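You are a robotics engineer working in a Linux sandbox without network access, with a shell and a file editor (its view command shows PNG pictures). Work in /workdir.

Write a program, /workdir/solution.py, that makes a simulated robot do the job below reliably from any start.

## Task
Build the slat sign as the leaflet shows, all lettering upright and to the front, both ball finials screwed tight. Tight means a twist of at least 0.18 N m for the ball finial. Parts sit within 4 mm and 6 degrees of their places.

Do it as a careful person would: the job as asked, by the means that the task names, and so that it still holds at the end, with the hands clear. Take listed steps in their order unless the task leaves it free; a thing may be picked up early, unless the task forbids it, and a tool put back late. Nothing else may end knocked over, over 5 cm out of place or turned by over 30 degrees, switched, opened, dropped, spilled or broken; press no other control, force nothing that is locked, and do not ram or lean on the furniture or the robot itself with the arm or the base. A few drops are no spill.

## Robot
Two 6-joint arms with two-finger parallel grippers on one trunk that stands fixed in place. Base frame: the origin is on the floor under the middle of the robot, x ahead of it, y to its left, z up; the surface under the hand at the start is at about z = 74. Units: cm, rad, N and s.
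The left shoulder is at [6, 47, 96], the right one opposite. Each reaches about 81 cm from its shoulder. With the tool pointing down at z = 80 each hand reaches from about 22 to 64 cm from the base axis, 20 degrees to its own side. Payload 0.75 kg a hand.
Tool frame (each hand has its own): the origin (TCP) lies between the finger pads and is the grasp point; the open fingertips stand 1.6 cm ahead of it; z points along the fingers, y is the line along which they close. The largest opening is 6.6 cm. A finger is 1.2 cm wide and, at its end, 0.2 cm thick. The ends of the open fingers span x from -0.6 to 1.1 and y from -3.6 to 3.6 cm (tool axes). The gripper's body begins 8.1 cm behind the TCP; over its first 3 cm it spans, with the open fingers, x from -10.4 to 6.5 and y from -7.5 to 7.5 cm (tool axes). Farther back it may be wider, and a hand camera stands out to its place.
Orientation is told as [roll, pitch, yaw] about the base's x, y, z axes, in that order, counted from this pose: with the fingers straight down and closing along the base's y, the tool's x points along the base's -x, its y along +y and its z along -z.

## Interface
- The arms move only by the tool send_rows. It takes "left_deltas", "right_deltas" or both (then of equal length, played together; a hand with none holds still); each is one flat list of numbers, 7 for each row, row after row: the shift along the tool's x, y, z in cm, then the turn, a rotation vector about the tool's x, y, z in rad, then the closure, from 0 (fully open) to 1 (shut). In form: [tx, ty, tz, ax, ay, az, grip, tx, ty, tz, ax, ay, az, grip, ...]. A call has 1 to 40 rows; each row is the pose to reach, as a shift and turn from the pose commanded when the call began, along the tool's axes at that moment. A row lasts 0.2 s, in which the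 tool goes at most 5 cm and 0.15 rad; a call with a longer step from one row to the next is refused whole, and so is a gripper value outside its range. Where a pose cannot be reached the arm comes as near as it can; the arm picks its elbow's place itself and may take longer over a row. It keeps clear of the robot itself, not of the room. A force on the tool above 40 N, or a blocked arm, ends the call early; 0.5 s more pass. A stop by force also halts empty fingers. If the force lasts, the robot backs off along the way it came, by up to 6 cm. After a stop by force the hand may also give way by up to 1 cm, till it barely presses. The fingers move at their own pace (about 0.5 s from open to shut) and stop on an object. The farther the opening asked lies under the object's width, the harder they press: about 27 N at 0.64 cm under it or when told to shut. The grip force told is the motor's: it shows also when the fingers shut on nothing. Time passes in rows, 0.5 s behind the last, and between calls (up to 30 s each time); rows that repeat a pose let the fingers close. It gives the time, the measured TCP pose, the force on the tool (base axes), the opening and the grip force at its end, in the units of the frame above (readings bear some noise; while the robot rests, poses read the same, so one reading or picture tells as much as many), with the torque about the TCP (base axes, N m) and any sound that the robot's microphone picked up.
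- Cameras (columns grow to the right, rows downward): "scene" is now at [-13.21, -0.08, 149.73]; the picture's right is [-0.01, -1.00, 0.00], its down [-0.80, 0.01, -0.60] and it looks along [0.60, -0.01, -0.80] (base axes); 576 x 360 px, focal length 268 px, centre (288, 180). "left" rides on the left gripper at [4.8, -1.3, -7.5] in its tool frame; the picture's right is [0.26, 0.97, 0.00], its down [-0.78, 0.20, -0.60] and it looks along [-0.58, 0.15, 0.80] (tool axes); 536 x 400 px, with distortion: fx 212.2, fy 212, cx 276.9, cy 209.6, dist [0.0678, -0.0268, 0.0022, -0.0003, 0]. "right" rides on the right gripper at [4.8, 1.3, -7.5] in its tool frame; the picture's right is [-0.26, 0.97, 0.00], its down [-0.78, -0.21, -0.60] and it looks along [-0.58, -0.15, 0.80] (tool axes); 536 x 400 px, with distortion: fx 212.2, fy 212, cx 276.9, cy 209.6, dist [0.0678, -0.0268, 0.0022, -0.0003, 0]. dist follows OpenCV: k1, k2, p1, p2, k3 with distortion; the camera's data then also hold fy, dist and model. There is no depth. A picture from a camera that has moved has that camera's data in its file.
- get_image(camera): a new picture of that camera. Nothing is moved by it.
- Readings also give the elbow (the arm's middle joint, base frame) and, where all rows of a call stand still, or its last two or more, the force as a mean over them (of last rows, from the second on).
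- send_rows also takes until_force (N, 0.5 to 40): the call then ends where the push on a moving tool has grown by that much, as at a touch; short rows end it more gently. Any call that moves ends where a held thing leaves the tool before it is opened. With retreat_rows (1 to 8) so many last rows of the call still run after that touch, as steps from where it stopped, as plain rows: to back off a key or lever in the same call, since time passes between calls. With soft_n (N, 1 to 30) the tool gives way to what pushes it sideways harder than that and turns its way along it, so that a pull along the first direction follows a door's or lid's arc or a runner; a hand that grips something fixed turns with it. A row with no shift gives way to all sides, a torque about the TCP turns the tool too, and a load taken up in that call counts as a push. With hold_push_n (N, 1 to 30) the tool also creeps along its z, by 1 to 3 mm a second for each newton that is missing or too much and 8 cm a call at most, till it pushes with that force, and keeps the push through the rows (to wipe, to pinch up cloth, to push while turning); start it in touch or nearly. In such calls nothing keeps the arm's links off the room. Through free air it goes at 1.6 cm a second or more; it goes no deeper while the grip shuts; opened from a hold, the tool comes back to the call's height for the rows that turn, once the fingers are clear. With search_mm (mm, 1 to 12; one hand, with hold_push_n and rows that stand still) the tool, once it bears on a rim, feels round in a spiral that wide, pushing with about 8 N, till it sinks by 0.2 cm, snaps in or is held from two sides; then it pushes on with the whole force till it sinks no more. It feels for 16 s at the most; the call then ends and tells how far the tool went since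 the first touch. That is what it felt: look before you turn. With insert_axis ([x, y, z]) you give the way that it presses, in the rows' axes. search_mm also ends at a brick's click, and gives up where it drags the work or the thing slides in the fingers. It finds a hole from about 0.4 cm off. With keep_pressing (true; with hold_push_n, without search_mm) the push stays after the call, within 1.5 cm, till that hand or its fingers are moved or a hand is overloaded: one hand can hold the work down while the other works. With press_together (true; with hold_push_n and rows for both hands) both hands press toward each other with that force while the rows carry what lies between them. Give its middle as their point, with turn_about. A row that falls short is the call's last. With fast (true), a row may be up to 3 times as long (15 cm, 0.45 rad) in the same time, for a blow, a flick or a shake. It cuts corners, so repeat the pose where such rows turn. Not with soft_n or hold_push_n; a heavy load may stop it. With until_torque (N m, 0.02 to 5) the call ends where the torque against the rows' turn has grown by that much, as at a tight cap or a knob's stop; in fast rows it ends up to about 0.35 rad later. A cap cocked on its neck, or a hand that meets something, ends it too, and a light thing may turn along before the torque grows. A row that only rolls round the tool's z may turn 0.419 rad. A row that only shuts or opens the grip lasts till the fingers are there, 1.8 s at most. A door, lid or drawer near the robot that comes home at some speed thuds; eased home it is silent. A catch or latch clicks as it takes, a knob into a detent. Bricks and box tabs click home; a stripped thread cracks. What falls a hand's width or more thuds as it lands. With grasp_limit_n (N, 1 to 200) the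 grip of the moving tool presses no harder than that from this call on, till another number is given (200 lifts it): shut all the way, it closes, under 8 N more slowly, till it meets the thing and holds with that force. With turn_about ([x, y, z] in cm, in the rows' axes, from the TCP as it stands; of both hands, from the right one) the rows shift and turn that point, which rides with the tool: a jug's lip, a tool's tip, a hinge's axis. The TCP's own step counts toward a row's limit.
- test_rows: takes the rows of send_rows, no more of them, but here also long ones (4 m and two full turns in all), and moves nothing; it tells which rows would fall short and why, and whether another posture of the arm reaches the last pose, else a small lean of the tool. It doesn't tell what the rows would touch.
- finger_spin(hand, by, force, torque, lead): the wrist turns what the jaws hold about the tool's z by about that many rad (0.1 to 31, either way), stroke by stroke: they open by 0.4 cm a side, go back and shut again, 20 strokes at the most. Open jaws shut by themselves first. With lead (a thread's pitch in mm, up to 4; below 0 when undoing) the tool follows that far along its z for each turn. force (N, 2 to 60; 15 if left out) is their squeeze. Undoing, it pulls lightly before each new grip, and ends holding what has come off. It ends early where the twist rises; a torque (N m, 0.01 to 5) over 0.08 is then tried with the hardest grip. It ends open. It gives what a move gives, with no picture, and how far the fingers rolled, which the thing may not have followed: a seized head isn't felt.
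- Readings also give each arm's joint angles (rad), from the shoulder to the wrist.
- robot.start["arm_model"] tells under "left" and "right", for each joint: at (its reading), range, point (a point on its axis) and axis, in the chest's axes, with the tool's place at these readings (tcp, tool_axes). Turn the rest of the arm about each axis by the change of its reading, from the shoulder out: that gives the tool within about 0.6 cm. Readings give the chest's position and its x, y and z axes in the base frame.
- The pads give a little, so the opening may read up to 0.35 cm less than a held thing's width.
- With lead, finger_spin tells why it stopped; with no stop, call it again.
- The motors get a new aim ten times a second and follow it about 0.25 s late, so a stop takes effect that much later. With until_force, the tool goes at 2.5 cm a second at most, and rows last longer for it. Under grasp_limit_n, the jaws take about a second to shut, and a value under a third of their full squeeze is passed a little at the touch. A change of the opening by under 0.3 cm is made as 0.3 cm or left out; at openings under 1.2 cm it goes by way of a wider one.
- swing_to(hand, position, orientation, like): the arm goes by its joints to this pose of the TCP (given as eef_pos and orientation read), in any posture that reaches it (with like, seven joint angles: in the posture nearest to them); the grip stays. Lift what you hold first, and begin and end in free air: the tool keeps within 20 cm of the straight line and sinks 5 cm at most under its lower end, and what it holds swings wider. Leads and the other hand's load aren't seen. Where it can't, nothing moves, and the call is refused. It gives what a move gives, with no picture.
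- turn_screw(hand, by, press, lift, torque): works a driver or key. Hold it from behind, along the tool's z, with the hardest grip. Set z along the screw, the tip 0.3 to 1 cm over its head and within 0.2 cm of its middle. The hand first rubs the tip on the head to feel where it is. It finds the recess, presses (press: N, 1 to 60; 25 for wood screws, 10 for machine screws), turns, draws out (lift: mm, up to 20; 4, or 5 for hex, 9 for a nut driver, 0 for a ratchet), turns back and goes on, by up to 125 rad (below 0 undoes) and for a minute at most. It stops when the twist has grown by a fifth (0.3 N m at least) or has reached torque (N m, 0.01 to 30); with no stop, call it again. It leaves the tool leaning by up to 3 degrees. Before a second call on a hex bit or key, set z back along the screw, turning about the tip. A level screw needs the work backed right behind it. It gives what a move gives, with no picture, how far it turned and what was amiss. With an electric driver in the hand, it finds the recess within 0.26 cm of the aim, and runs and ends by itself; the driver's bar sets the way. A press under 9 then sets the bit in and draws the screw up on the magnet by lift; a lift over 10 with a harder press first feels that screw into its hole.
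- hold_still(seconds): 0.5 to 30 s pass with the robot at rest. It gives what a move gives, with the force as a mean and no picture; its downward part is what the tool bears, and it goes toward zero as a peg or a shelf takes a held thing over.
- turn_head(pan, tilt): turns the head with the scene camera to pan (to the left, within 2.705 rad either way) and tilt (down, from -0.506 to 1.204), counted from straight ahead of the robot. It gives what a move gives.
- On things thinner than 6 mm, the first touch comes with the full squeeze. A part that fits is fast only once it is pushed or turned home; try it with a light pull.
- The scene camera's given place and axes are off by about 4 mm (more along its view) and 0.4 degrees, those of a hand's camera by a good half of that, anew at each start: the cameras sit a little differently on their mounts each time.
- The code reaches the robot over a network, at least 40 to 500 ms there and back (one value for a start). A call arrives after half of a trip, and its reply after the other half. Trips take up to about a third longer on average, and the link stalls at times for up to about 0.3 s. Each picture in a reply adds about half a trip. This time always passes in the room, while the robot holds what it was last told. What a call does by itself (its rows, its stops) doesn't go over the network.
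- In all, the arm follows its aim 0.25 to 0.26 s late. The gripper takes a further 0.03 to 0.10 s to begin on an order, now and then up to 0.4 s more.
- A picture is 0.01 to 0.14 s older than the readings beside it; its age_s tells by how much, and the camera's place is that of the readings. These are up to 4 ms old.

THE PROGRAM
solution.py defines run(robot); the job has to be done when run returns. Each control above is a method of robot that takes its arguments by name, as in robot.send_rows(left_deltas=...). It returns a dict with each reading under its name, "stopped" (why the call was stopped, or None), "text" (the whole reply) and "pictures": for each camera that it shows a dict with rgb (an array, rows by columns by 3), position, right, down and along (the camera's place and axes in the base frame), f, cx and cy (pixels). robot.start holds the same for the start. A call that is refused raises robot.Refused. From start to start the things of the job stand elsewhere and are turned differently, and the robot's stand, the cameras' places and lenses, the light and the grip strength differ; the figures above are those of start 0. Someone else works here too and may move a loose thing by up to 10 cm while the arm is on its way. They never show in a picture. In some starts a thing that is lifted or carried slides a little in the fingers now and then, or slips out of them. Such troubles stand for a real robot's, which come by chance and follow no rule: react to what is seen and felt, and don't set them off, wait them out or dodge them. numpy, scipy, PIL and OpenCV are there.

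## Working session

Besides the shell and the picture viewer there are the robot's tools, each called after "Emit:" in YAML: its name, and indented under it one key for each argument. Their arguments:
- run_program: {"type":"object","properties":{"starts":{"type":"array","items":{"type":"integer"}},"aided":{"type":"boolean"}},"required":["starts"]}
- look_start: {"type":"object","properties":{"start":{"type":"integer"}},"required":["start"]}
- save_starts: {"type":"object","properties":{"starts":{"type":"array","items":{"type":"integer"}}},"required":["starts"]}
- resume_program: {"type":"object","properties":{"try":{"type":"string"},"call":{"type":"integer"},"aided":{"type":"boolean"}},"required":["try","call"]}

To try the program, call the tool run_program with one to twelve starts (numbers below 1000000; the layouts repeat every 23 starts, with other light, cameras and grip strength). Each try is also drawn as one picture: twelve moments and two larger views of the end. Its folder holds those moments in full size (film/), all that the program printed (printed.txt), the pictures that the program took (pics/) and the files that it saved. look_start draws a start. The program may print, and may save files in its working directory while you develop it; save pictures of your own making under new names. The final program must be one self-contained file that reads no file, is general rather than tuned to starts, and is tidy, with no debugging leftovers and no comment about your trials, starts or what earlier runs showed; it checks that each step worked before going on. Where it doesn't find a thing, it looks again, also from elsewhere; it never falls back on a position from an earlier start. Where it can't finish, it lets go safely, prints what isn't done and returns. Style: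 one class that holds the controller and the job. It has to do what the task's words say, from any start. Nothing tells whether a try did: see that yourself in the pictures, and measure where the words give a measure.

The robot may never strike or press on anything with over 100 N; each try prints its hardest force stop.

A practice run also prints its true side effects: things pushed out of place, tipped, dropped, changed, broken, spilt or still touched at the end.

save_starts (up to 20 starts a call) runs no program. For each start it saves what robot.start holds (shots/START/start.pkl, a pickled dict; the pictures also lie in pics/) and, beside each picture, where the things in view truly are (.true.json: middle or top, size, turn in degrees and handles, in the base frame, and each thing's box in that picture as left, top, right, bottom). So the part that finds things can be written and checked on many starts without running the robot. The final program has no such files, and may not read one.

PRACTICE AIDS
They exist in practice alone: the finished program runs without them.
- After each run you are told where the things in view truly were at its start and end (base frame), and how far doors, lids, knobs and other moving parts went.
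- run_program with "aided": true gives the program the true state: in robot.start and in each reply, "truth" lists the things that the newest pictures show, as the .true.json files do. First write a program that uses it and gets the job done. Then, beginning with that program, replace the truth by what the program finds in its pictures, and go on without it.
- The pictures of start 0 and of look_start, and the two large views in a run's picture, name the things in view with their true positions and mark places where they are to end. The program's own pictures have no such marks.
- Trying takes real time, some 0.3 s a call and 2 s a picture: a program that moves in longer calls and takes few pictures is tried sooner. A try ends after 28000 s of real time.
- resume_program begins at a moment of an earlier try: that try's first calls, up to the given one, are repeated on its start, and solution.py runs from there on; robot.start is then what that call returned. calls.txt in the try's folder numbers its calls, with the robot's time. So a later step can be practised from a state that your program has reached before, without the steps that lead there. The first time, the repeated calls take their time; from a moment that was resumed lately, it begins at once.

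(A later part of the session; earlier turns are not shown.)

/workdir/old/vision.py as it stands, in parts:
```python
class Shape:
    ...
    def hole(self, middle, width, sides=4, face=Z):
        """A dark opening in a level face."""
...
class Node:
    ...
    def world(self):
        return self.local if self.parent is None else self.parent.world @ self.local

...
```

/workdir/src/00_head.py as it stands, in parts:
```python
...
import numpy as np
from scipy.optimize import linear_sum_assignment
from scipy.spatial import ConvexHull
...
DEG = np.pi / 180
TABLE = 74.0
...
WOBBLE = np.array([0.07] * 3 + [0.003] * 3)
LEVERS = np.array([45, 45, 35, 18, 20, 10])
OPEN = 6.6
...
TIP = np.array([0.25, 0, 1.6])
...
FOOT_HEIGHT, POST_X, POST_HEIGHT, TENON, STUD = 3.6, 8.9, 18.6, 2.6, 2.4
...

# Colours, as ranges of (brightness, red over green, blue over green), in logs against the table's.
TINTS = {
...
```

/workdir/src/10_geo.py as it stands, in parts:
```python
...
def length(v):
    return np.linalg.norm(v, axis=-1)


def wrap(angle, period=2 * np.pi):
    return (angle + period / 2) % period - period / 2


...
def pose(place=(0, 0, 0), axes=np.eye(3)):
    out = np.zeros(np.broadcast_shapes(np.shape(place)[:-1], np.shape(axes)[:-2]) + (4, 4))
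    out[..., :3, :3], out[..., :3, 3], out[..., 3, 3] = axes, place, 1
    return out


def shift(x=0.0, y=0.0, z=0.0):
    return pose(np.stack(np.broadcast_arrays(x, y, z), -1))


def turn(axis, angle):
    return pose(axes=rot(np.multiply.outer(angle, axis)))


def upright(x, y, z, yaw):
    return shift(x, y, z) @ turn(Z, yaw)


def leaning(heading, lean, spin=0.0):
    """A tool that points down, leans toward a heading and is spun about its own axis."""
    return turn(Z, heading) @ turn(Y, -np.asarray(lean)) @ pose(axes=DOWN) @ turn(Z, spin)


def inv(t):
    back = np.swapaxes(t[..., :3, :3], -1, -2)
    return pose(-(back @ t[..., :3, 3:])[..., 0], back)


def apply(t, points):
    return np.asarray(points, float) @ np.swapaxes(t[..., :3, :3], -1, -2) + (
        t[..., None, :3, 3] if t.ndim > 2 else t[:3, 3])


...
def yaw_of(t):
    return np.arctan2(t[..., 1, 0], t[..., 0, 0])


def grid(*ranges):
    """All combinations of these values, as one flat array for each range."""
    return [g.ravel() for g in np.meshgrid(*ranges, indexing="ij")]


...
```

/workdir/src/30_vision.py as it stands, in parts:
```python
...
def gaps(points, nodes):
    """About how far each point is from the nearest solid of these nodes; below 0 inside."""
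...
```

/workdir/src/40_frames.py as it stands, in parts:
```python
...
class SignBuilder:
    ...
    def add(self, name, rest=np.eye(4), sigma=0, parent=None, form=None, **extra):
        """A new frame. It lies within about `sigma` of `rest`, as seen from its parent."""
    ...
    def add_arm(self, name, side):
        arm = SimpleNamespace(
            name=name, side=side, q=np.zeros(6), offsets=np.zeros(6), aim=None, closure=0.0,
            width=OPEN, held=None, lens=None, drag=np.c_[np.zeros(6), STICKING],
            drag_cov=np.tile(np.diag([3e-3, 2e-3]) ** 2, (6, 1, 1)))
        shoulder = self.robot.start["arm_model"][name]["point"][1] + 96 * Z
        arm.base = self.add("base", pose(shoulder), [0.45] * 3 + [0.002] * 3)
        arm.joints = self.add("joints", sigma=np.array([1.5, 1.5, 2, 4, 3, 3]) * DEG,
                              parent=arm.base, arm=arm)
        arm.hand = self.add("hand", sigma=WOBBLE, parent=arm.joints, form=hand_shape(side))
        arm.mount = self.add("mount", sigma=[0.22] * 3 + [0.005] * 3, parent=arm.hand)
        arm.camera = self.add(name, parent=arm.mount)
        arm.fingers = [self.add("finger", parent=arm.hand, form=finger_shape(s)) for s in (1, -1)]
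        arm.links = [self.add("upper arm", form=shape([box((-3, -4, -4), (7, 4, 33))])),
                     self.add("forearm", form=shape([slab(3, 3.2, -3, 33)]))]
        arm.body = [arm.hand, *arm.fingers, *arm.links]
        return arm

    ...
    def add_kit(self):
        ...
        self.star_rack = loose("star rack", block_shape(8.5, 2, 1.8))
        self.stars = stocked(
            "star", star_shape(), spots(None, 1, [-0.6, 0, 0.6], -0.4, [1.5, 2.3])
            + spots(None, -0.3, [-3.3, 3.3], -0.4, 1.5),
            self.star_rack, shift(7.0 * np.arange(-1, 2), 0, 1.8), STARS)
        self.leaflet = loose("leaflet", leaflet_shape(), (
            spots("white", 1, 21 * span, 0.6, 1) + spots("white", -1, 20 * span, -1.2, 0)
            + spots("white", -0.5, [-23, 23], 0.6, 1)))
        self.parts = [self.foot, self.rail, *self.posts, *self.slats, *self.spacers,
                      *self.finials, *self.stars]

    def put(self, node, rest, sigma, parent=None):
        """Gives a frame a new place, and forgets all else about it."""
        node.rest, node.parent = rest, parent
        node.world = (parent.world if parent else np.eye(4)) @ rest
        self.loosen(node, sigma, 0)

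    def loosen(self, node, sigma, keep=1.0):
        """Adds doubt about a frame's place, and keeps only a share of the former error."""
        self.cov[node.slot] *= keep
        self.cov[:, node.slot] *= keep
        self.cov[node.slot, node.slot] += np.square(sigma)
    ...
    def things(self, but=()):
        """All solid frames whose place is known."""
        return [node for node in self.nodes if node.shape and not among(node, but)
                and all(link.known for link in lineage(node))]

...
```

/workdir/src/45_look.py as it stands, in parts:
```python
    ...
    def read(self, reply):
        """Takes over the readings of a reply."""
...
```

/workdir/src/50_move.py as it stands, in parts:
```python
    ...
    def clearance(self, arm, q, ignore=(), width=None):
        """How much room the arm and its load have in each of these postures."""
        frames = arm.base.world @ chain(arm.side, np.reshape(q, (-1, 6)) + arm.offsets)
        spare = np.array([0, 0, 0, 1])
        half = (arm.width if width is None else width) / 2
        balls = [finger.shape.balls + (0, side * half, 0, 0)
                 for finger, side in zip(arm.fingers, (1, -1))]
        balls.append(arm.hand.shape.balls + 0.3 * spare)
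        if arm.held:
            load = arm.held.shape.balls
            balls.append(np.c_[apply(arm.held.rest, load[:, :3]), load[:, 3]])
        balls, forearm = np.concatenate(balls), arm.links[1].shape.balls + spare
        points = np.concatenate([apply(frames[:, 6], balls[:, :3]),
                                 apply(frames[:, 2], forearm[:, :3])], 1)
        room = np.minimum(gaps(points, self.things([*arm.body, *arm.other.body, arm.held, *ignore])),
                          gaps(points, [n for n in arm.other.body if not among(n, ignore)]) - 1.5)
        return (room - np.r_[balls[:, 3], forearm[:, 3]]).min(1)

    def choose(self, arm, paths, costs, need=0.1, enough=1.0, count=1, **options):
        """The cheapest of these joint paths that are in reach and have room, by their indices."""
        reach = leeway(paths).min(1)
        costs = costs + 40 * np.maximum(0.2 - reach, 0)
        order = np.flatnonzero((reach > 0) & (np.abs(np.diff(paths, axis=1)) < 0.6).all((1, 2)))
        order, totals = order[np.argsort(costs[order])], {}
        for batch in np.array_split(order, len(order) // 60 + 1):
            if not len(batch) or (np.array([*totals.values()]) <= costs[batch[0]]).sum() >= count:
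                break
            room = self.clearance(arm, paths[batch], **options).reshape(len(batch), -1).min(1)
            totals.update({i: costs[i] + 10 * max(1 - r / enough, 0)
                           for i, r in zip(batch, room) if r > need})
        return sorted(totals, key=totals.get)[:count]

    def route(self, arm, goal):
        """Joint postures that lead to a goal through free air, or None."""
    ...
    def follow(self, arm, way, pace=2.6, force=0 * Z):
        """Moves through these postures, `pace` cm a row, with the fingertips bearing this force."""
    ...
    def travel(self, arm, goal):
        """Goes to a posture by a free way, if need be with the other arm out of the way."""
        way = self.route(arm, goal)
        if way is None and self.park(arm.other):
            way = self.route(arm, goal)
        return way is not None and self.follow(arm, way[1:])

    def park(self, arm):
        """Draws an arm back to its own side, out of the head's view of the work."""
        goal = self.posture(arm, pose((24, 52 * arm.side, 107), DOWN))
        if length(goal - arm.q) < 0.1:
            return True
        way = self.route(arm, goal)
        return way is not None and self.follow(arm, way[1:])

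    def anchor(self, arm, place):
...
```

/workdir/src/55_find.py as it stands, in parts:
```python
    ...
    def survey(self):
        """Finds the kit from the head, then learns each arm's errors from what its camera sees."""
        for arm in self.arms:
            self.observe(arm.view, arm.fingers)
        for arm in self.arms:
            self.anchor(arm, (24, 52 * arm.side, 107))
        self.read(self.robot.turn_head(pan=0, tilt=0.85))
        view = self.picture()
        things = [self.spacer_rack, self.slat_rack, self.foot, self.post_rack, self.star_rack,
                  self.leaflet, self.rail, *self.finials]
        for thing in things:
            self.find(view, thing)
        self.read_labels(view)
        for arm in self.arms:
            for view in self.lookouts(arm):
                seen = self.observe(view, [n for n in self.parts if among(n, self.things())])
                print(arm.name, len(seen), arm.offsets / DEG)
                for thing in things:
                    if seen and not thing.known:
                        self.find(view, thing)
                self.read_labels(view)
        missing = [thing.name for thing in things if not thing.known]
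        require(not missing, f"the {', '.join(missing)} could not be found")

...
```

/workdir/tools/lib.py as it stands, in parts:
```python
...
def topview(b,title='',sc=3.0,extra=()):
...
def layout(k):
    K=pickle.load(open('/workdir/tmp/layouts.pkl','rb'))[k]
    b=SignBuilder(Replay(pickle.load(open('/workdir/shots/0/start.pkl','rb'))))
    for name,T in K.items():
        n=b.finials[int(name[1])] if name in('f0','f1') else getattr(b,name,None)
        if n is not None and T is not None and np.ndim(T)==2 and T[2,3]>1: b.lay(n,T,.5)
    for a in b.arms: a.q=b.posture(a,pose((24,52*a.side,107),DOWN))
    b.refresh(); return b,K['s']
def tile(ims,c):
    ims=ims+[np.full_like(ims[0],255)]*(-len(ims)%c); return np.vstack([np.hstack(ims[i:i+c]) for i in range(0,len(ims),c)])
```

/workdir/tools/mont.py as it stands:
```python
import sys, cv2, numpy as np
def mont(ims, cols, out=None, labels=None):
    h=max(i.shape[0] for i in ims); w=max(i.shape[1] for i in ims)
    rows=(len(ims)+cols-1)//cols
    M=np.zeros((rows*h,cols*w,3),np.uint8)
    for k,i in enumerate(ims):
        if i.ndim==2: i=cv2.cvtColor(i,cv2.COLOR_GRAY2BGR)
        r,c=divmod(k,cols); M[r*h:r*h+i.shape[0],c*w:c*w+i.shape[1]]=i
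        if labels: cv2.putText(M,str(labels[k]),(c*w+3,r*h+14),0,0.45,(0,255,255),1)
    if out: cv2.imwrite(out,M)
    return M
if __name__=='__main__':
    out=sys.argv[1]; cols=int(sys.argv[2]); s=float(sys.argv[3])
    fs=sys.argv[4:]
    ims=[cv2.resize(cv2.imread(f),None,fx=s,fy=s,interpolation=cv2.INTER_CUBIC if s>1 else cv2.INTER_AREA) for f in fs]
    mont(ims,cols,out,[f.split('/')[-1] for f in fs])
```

View /workdir/start0/pics/000_scene.png

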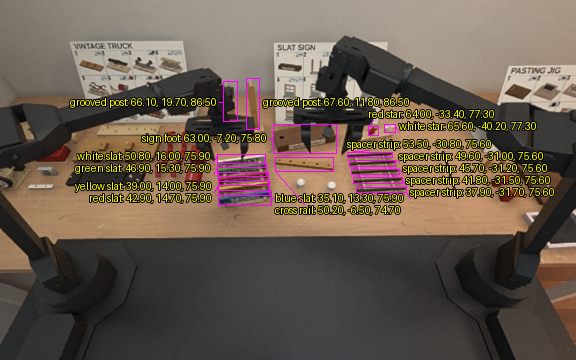

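```bash
cd /workdir && head -8 runs/018_start24/calls.txt | cut -c1-150 && tail -3 runs/018_start24/calls.txt | cut -c1-150 && tail -3 runs/018_start24/printed.txt | cut -c1-200 && python -c "
import sys; sys.path.insert(0,'tools')
from lib import *
ims=[]
for k in range(23):
    b,s=layout(k); ims.append(topview(b,s,2.6))
cv2.imwrite('tmp/a.png',tile(ims,6))
"
```

```text
1 2.2 s swing_to
2 4.8 s swing_to
3 6.3 s turn_head
4 6.6 s get_image
5 16.2 s send_rows
6 16.6 s get_image
7 21.5 s send_rows
8 21.9 s get_image
53 117.4 s send_rows
54 117.7 s get_image
55 118.5 s get_image
[4. 0. 0.][-1.11  1.02 -0.44][60.96 -6.89 74.   46.91] 1 foot [59.8  -6.43 74.   52.31] ([59.6, -6.1, 75.8], 53.0) tip [-8.56 -0.26  3.17] [-15.3, -6.1, 14.0] [-0.21, 0.16, -0.02]
out 1 foot [59.84 -6.41 74.   52.5 ] ([59.6, -6.1, 75.8], 53.0) tip [-8.71 -0.24  5.83] [2.3, 0.3, -3.7] [0.08, -0.06, 0.06]
calls 56 cpu 9
```

View /workdir/tmp/a.png

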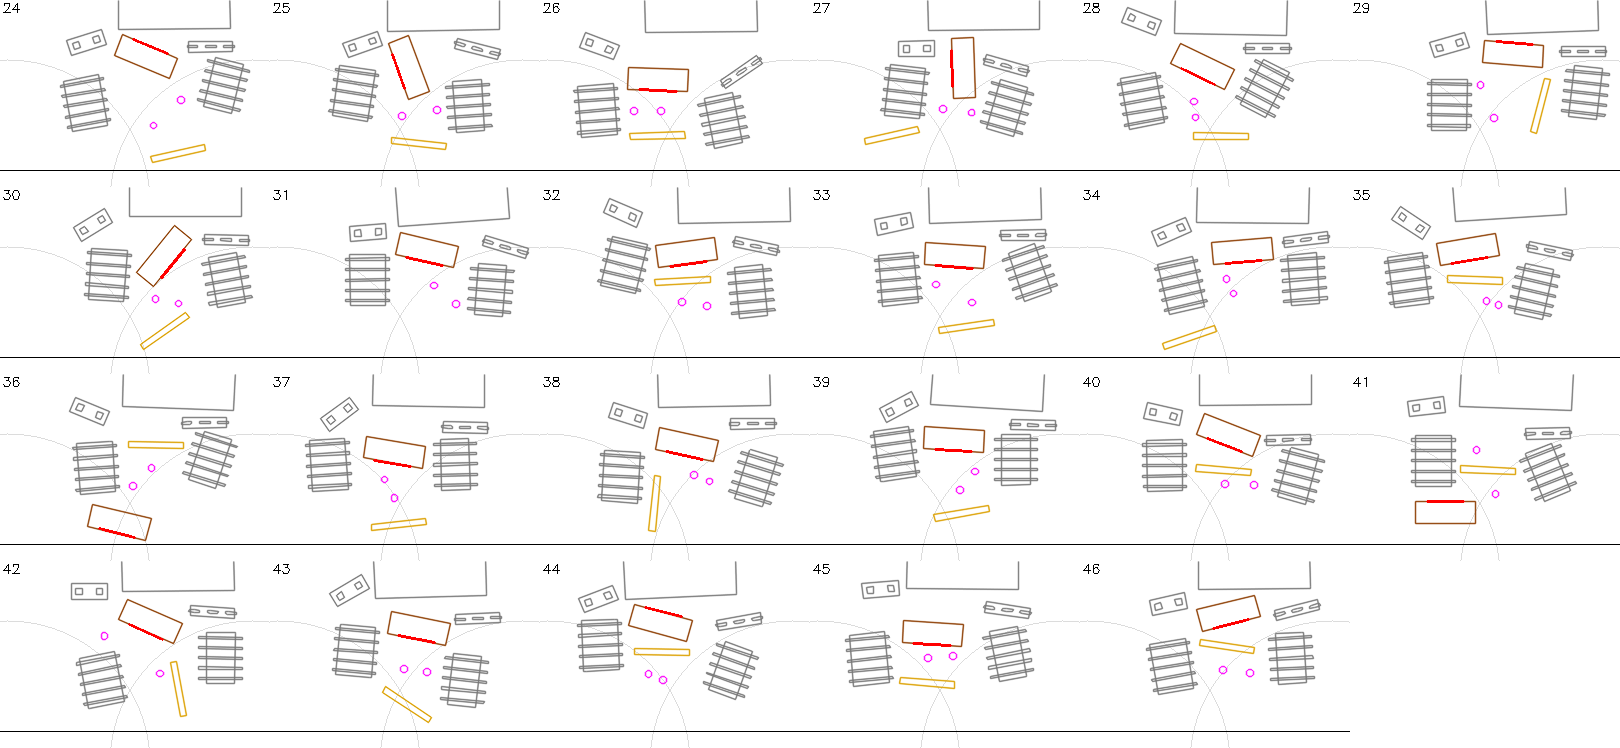

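```bash
cd /workdir && python - <<'EOF'
import re
def sub(f,a,b,n=1):
    s=open(f).read(); assert a in s,(f,a); open(f,'w').write(s.replace(a,b,n))
sub('src/00_head.py','from scipy.optimize','from scipy.ndimage import map_coordinates\nfrom scipy.optimize')
sub('src/00_head.py','''# Colours, as''','''# Where both arms reach the top of the sign from above: the foot's x, y and yaw.
SITE = np.array([30.0, -1.0, -np.pi / 2])

# Colours, as''')
sub('src/00_head.py','LEVERS =','SLIP = np.array([0.15, 0.05, 0.15, 0.02, 0.03, 0.008])\nLEVERS =')
sub('src/40_frames.py','''        arm.camera = self.add(name, parent=arm.mount)
''','''        arm.camera = self.add(name, parent=arm.mount)
        arm.grasp = self.add("grasp", parent=arm.hand)
''')
sub('src/50_move.py','apply(arm.held.rest, load[:, :3])','apply(inv(arm.hand.world) @ arm.held.world, load[:, :3])')
sub('src/50_move.py','''"""The cheapest of these joint paths that are in reach and have room, by their indices."""''','''"""The cheapest of these joint paths that are in reach and have room, as {index: cost}."""''')
sub('src/50_move.py','return sorted(totals, key=totals.get)[:count]','return {i: totals[i] for i in sorted(totals, key=totals.get)[:count]}')
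sub('src/50_move.py','''        """Goes to a posture by a free way, if need be with the other arm out of the way."""
        way = self.route(arm, goal)
        if way is None and self.park(arm.other):
            way = self.route(arm, goal)
        return''','''        """Goes to a posture by a free way; tells whether it got there."""
        way = self.route(arm, goal)
        return''')
sub('src/50_move.py','''        if length(goal - arm.q) < 0.1:
            return True
        way = self.route(arm, goal)
        return way is not None and self.follow(arm, way[1:])
''','''        return length(goal - arm.q) < 0.15 or self.travel(arm, goal)
''')
sub('src/55_find.py','''                print(arm.name, len(seen), arm.offsets / DEG)
''','')
sub('src/40_frames.py','''        self.parts = [self.foot, self.rail, *self.posts, *self.slats, *self.spacers,
                      *self.finials, *self.stars]
''','''        self.parts = [self.foot, self.rail, *self.posts, *self.slats, *self.spacers,
                      *self.finials, *self.stars]
        leans, offsets = np.arange(-30, 31, 5), np.arange(-3, 3.1, 0.75)
        for parts, holds in (
                ([self.rail], holds_of(2.4, 4.6, 3, 3.5 * span[::2], 0.45, 2, leans, [-8, 0, 8])),
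                (self.posts, holds_of(2.4, 4.6, 4, 0, [6, 8, 10], 4, np.arange(40, 76, 5), beside=True)),
                (self.slats, holds_of(0.8, 2.6, 4.5, offsets, 1.7, 2, leans)),
                (self.spacers, holds_of(0.8, 2.6, 2.5, offsets, 0.15, 2, leans)),
                (self.finials, holds_of(2.8, 4.8, 4, 0, 1.5, 16, [0, 10, 20, 30])),
                (self.stars, holds_of(0.8, 3, 2.5, 0, 1.3, 2, leans, np.arange(-15, 16, 3)))):
            for part in parts:
                part.holds = holds
''')
open('src/25_holds.py','w').write('''
def holds_of(width, opening, lift, xs, zs, sides, leans, tilts=0, beside=False):
    """Ways to take a part, each as three tool poses in its frame that lead up to the grasp.

    The fingertips end at (x, z), and the hand leans about the line along which they close. It may
    also be tilted across that line for the take; the part then turns with the pads.
    """
    x, z, yaw, lean, tilt = grid(xs, zs, np.arange(sides) * 2 * np.pi / sides,
                                 np.multiply(leans, DEG), np.multiply(tilts, DEG))
    tips, backs = shift(x, 0, z) @ turn(Z, yaw), shift(z=[4.5, 2, 0])
    hands = (shift(0.7 * beside) @ leaning(0, lean) @ pose(-TIP))[:, None]
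    ways = hands @ inv(backs) if beside else backs @ hands
    return SimpleNamespace(
        width=width, opening=opening, lift=lift, held=tips[:, None] @ ways,
        taken=(tips @ turn(X, tilt))[:, None] @ ways,
        costs=0.5 * np.abs(x) + 4 * np.abs(lean) + 30 * np.abs(tilt))


def hauled(place, hole, step):
    """Where the foot (x, y, yaw) gets to when one hole is drawn a short step and its far end trails."""
    along = hole * np.exp(1j * place[..., 2])
    swing = np.angle((POST_X + 11.5) + step / along)
    middle = place[..., 0] + 1j * place[..., 1] + step + POST_X * along * (1 - np.exp(1j * swing))
    return np.stack([middle.real, middle.imag, place[..., 2] + swing], -1)

''')
EOF
cat > src/60_haul.py <<'EOF'

    # ----------------------------------------------------------------------- hauling the foot

    def chart(self):
        """Works out what it costs to haul the foot to a good site, from each place and by each hole.

        Returns a function that gives the costs of staying and of each step, and those steps.
        """
        low, cell, counts = np.array([21, -27, 0]), np.array([1.5, 1.5, 7.5 * DEG]), (35, 33, 49)
        places = low + cell * np.stack(grid(*map(np.arange, counts)), 1)
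        steps = 3 * np.exp(2j * np.pi * np.arange(12) / 12)
        others = self.things(but=[self.table, self.foot, *self.left.body, *self.right.body])
        floor = np.stack(grid(np.arange(0, 90, 0.5), np.arange(-45, 45, 0.5), TABLE + 1.3), 1)
        free = np.minimum(gaps(floor, others), gaps(floor - Z, others)).reshape(180, 180)
        rim = np.stack(grid(np.linspace(-11.5, 11.5, 13), [-4.25, -2, 0, 2, 4.25], 0), 1)
        rim = rim[(np.abs(rim[:, 0]) > 11) | (np.abs(rim[:, 1]) > 4)]
        frames = upright(*places.T[:2], TABLE, places[:, 2])
        cells = (2 * apply(frames, rim) + (0, 90, 0)).T[:2]
        room = map_coordinates(free, cells, order=1, mode="nearest").min(0)
        crowding = 4 * np.maximum(2 - room, 0) ** 2
        holes = apply(frames, np.outer([-1, 1], POST_X * X))
        spans = [length((holes - arm.base.world[:3, 3])[..., :2]).T for arm in self.arms]
        tolls = 1 + crowding + 0.3 * np.maximum(np.min(spans, 0) - 64, 0) ** 2

        def lookup(table, at):
            cells = (np.concatenate([at[..., :2], at[..., 2:] % (2 * np.pi)], -1) - low) / cell
            return map_coordinates(table.reshape(counts), np.moveaxis(cells, -1, 0), order=1, cval=500)

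        def staying(at):
            off = np.concatenate([at[..., :2] - SITE[:2], wrap(at[..., 2:] - SITE[2])], -1)
            return length(off / (1.5, 0.7, 3.5 * DEG)) ** 2 + lookup(crowding, at)

        def stepping(at, k):
            pushing = np.maximum(-(2 * k - 1) * np.cos(np.angle(steps) - at[..., 2:]), 0)
            ends = hauled(at[..., None, :], 2 * k - 1, steps)
            return lookup(tolls[k] + values[k], ends) + 2 * pushing ** 2

        values = np.tile(np.minimum(staying(places), 500), (2, 1))
        for _ in range(45):
            for k in range(2):
                values[k] = np.minimum(values[k], stepping(places, k).min(1))
                values[1 - k] = np.minimum(values[1 - k], values[k] + tolls[k] + 4)
        return staying, stepping, steps
EOF
cat > tmp/h1.py <<'EOF'
import sys; sys.path.insert(0,'tools')
from lib import *
ims=[]
for k in map(int,sys.argv[1:]) if len(sys.argv)>1 else range(23):
    b,s=layout(k); b.rail.known=False
    for f in b.finials: f.known=False
    t=time.time(); staying,stepping,steps=b.chart(); t=time.time()-t
    at=np.r_[b.foot.world[:2,3],yaw_of(b.foot.world)]; cur=None; path=[]; log=''
    for i in range(70):
        c=np.array([stepping(at,h)+(0 if h==cur else 5) for h in range(2)])
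        if staying(at)<=c.min(): break
        h,d=np.unravel_index(c.argmin(),c.shape); log+='ab'[h]; cur=h
        at=hauled(at,2*h-1,steps[d]); path.append(upright(at[0],at[1],TABLE,at[2]))
    others=b.things(but=[b.table,b.foot,*b.left.body,*b.right.body])
    rim=np.stack(grid(np.linspace(-11.5,11.5,24),np.linspace(-4.25,4.25,9),[.3,1.4]),1)
    print(s,round(t,1),log,at[:2],round(wrap(at[2])/DEG),'room',min([gaps(apply(T,rim),others).min() for T in path]+[9]).round(1),flush=True)
    ims.append(topview(b,s,2.6,path[::-2]))
cv2.imwrite('tmp/a.png',tile(ims,6))
EOF
python tmp/h1.py 0 1 2
```

```text
Traceback (most recent call last):
  File "/workdir/tmp/h1.py", line 11, in <module>
    if staying(at)<=c.min(): break
       ~~~~~~~^^^^
  File "solution", line 1298, in staying
  File "solution", line 1294, in lookup
RuntimeError: input and output rank must be > 0
```

```bash
cd /workdir && sed -i 's/staying(at)<=/staying(at[None])[0]<=/' tmp/h1.py && python tmp/h1.py 0 1 2
```

```text
24 7.6 aaaaaaaaaaaaaabbbbbbbbb [27.95 -1.35] -86 room 2.3
25 7.6 bbbbbbaaaaaaaa [30.02 -1.36] -95 room 2.2
26 7.5 aaaaaaaabbbbbbbbbbbbbbbbbbbbbbbbbbbbbbbbbbbbbbbbbbbbbbbbbbbbbbbbbbbbbb [29.43  0.97] -87 room 2.2
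```

```bash
cd /workdir && sed -i 's/staying(at\[None\])\[0\]<=c.min()/staying(at[None])[0]<=c.min()+2+i*.15/' tmp/h1.py && python tmp/h1.py
```

```text
24 7.5 aaaaaaaaaaaaaabbbbbbbbb [27.95 -1.35] -86 room 2.3
25 7.3 bbbbbbaaaaaaaa [30.02 -1.36] -95 room 2.2
26 7.5 aaaaaaaabbbbbbb [27.86  0.94] -96 room 2.2
27 7.4 bbbbbbbbbbbbbbbaaaaaa [28.33 -1.26] -101 room 1.7
28 7.5 bbbbbbbbaaaaaa [31.29 -1.25] -93 room 2.8
29 7.5 aaaaaaaaaaaaaabbbbbbbbbaaaa [26.94 -1.16] -90 room 2.2
30 7.4 aaaaaaaaaaaaaaabbbb [28.3  -1.38] -90 room 1.9
31 7.4 bbbbbbbbbaaaaaaaaa [29.56 -1.29] -90 room 1.8
32 7.6 bbbbbbbbbaaaaaaa [29.93 -2.17] -90 room 2.1
33 7.4 bbbbbbbbaaaaaaaa [30.85 -0.84] -89 room 2.5
34 7.4 bbbbbbbbbbaaaaaaaaa [29.68 -2.53] -90 room 2.0
35 7.6 aaaaaaaaaabbbbbbb [30.04  0.52] -86 room 2.3
36 7.6 bbb [29.88 -1.66] -89 room 4.3
37 7.5 aaaaaaaabbbbb [31.85  0.11] -85 room 2.9
38 7.6 bbbbbbbbaaaaaaaa [28.59 -1.06] -90 room 2.2
39 7.6 bbbbbbbbbaaaaaaa [30.9  -1.62] -90 room 2.3
40 7.5 bbbbbbbbaaaaaaaa [31.08 -1.53] -91 room 2.0
41 7.6 aaaaaaaabbbbbbbbbaaaaaaaa [29.98 -1.42] -94 room 2.2
42 7.0 bbbbbbbbbbbaaaaaaaaaaaaaaaaaaaaaaaaaaaaaaaaaaaaaaaaaaaaaaaaaaaaaaaaaaa [ 24.87 -11.97] -90 room 2.1
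43 7.2 aaaaaaaaaaabbbbb [29.57 -1.58] -87 room 1.8
44 7.2 aaaaaaaaaaaaabbbbbbbb [30.63 -0.08] -83 room 1.5
45 7.2 bbbbbbbbaaaaaa [30.26 -0.98] -87 room 3.7
46 7.4 bbbbbbbbbbbbaaaaaaaaa [28.26 -0.78] -89 room 1.9
```

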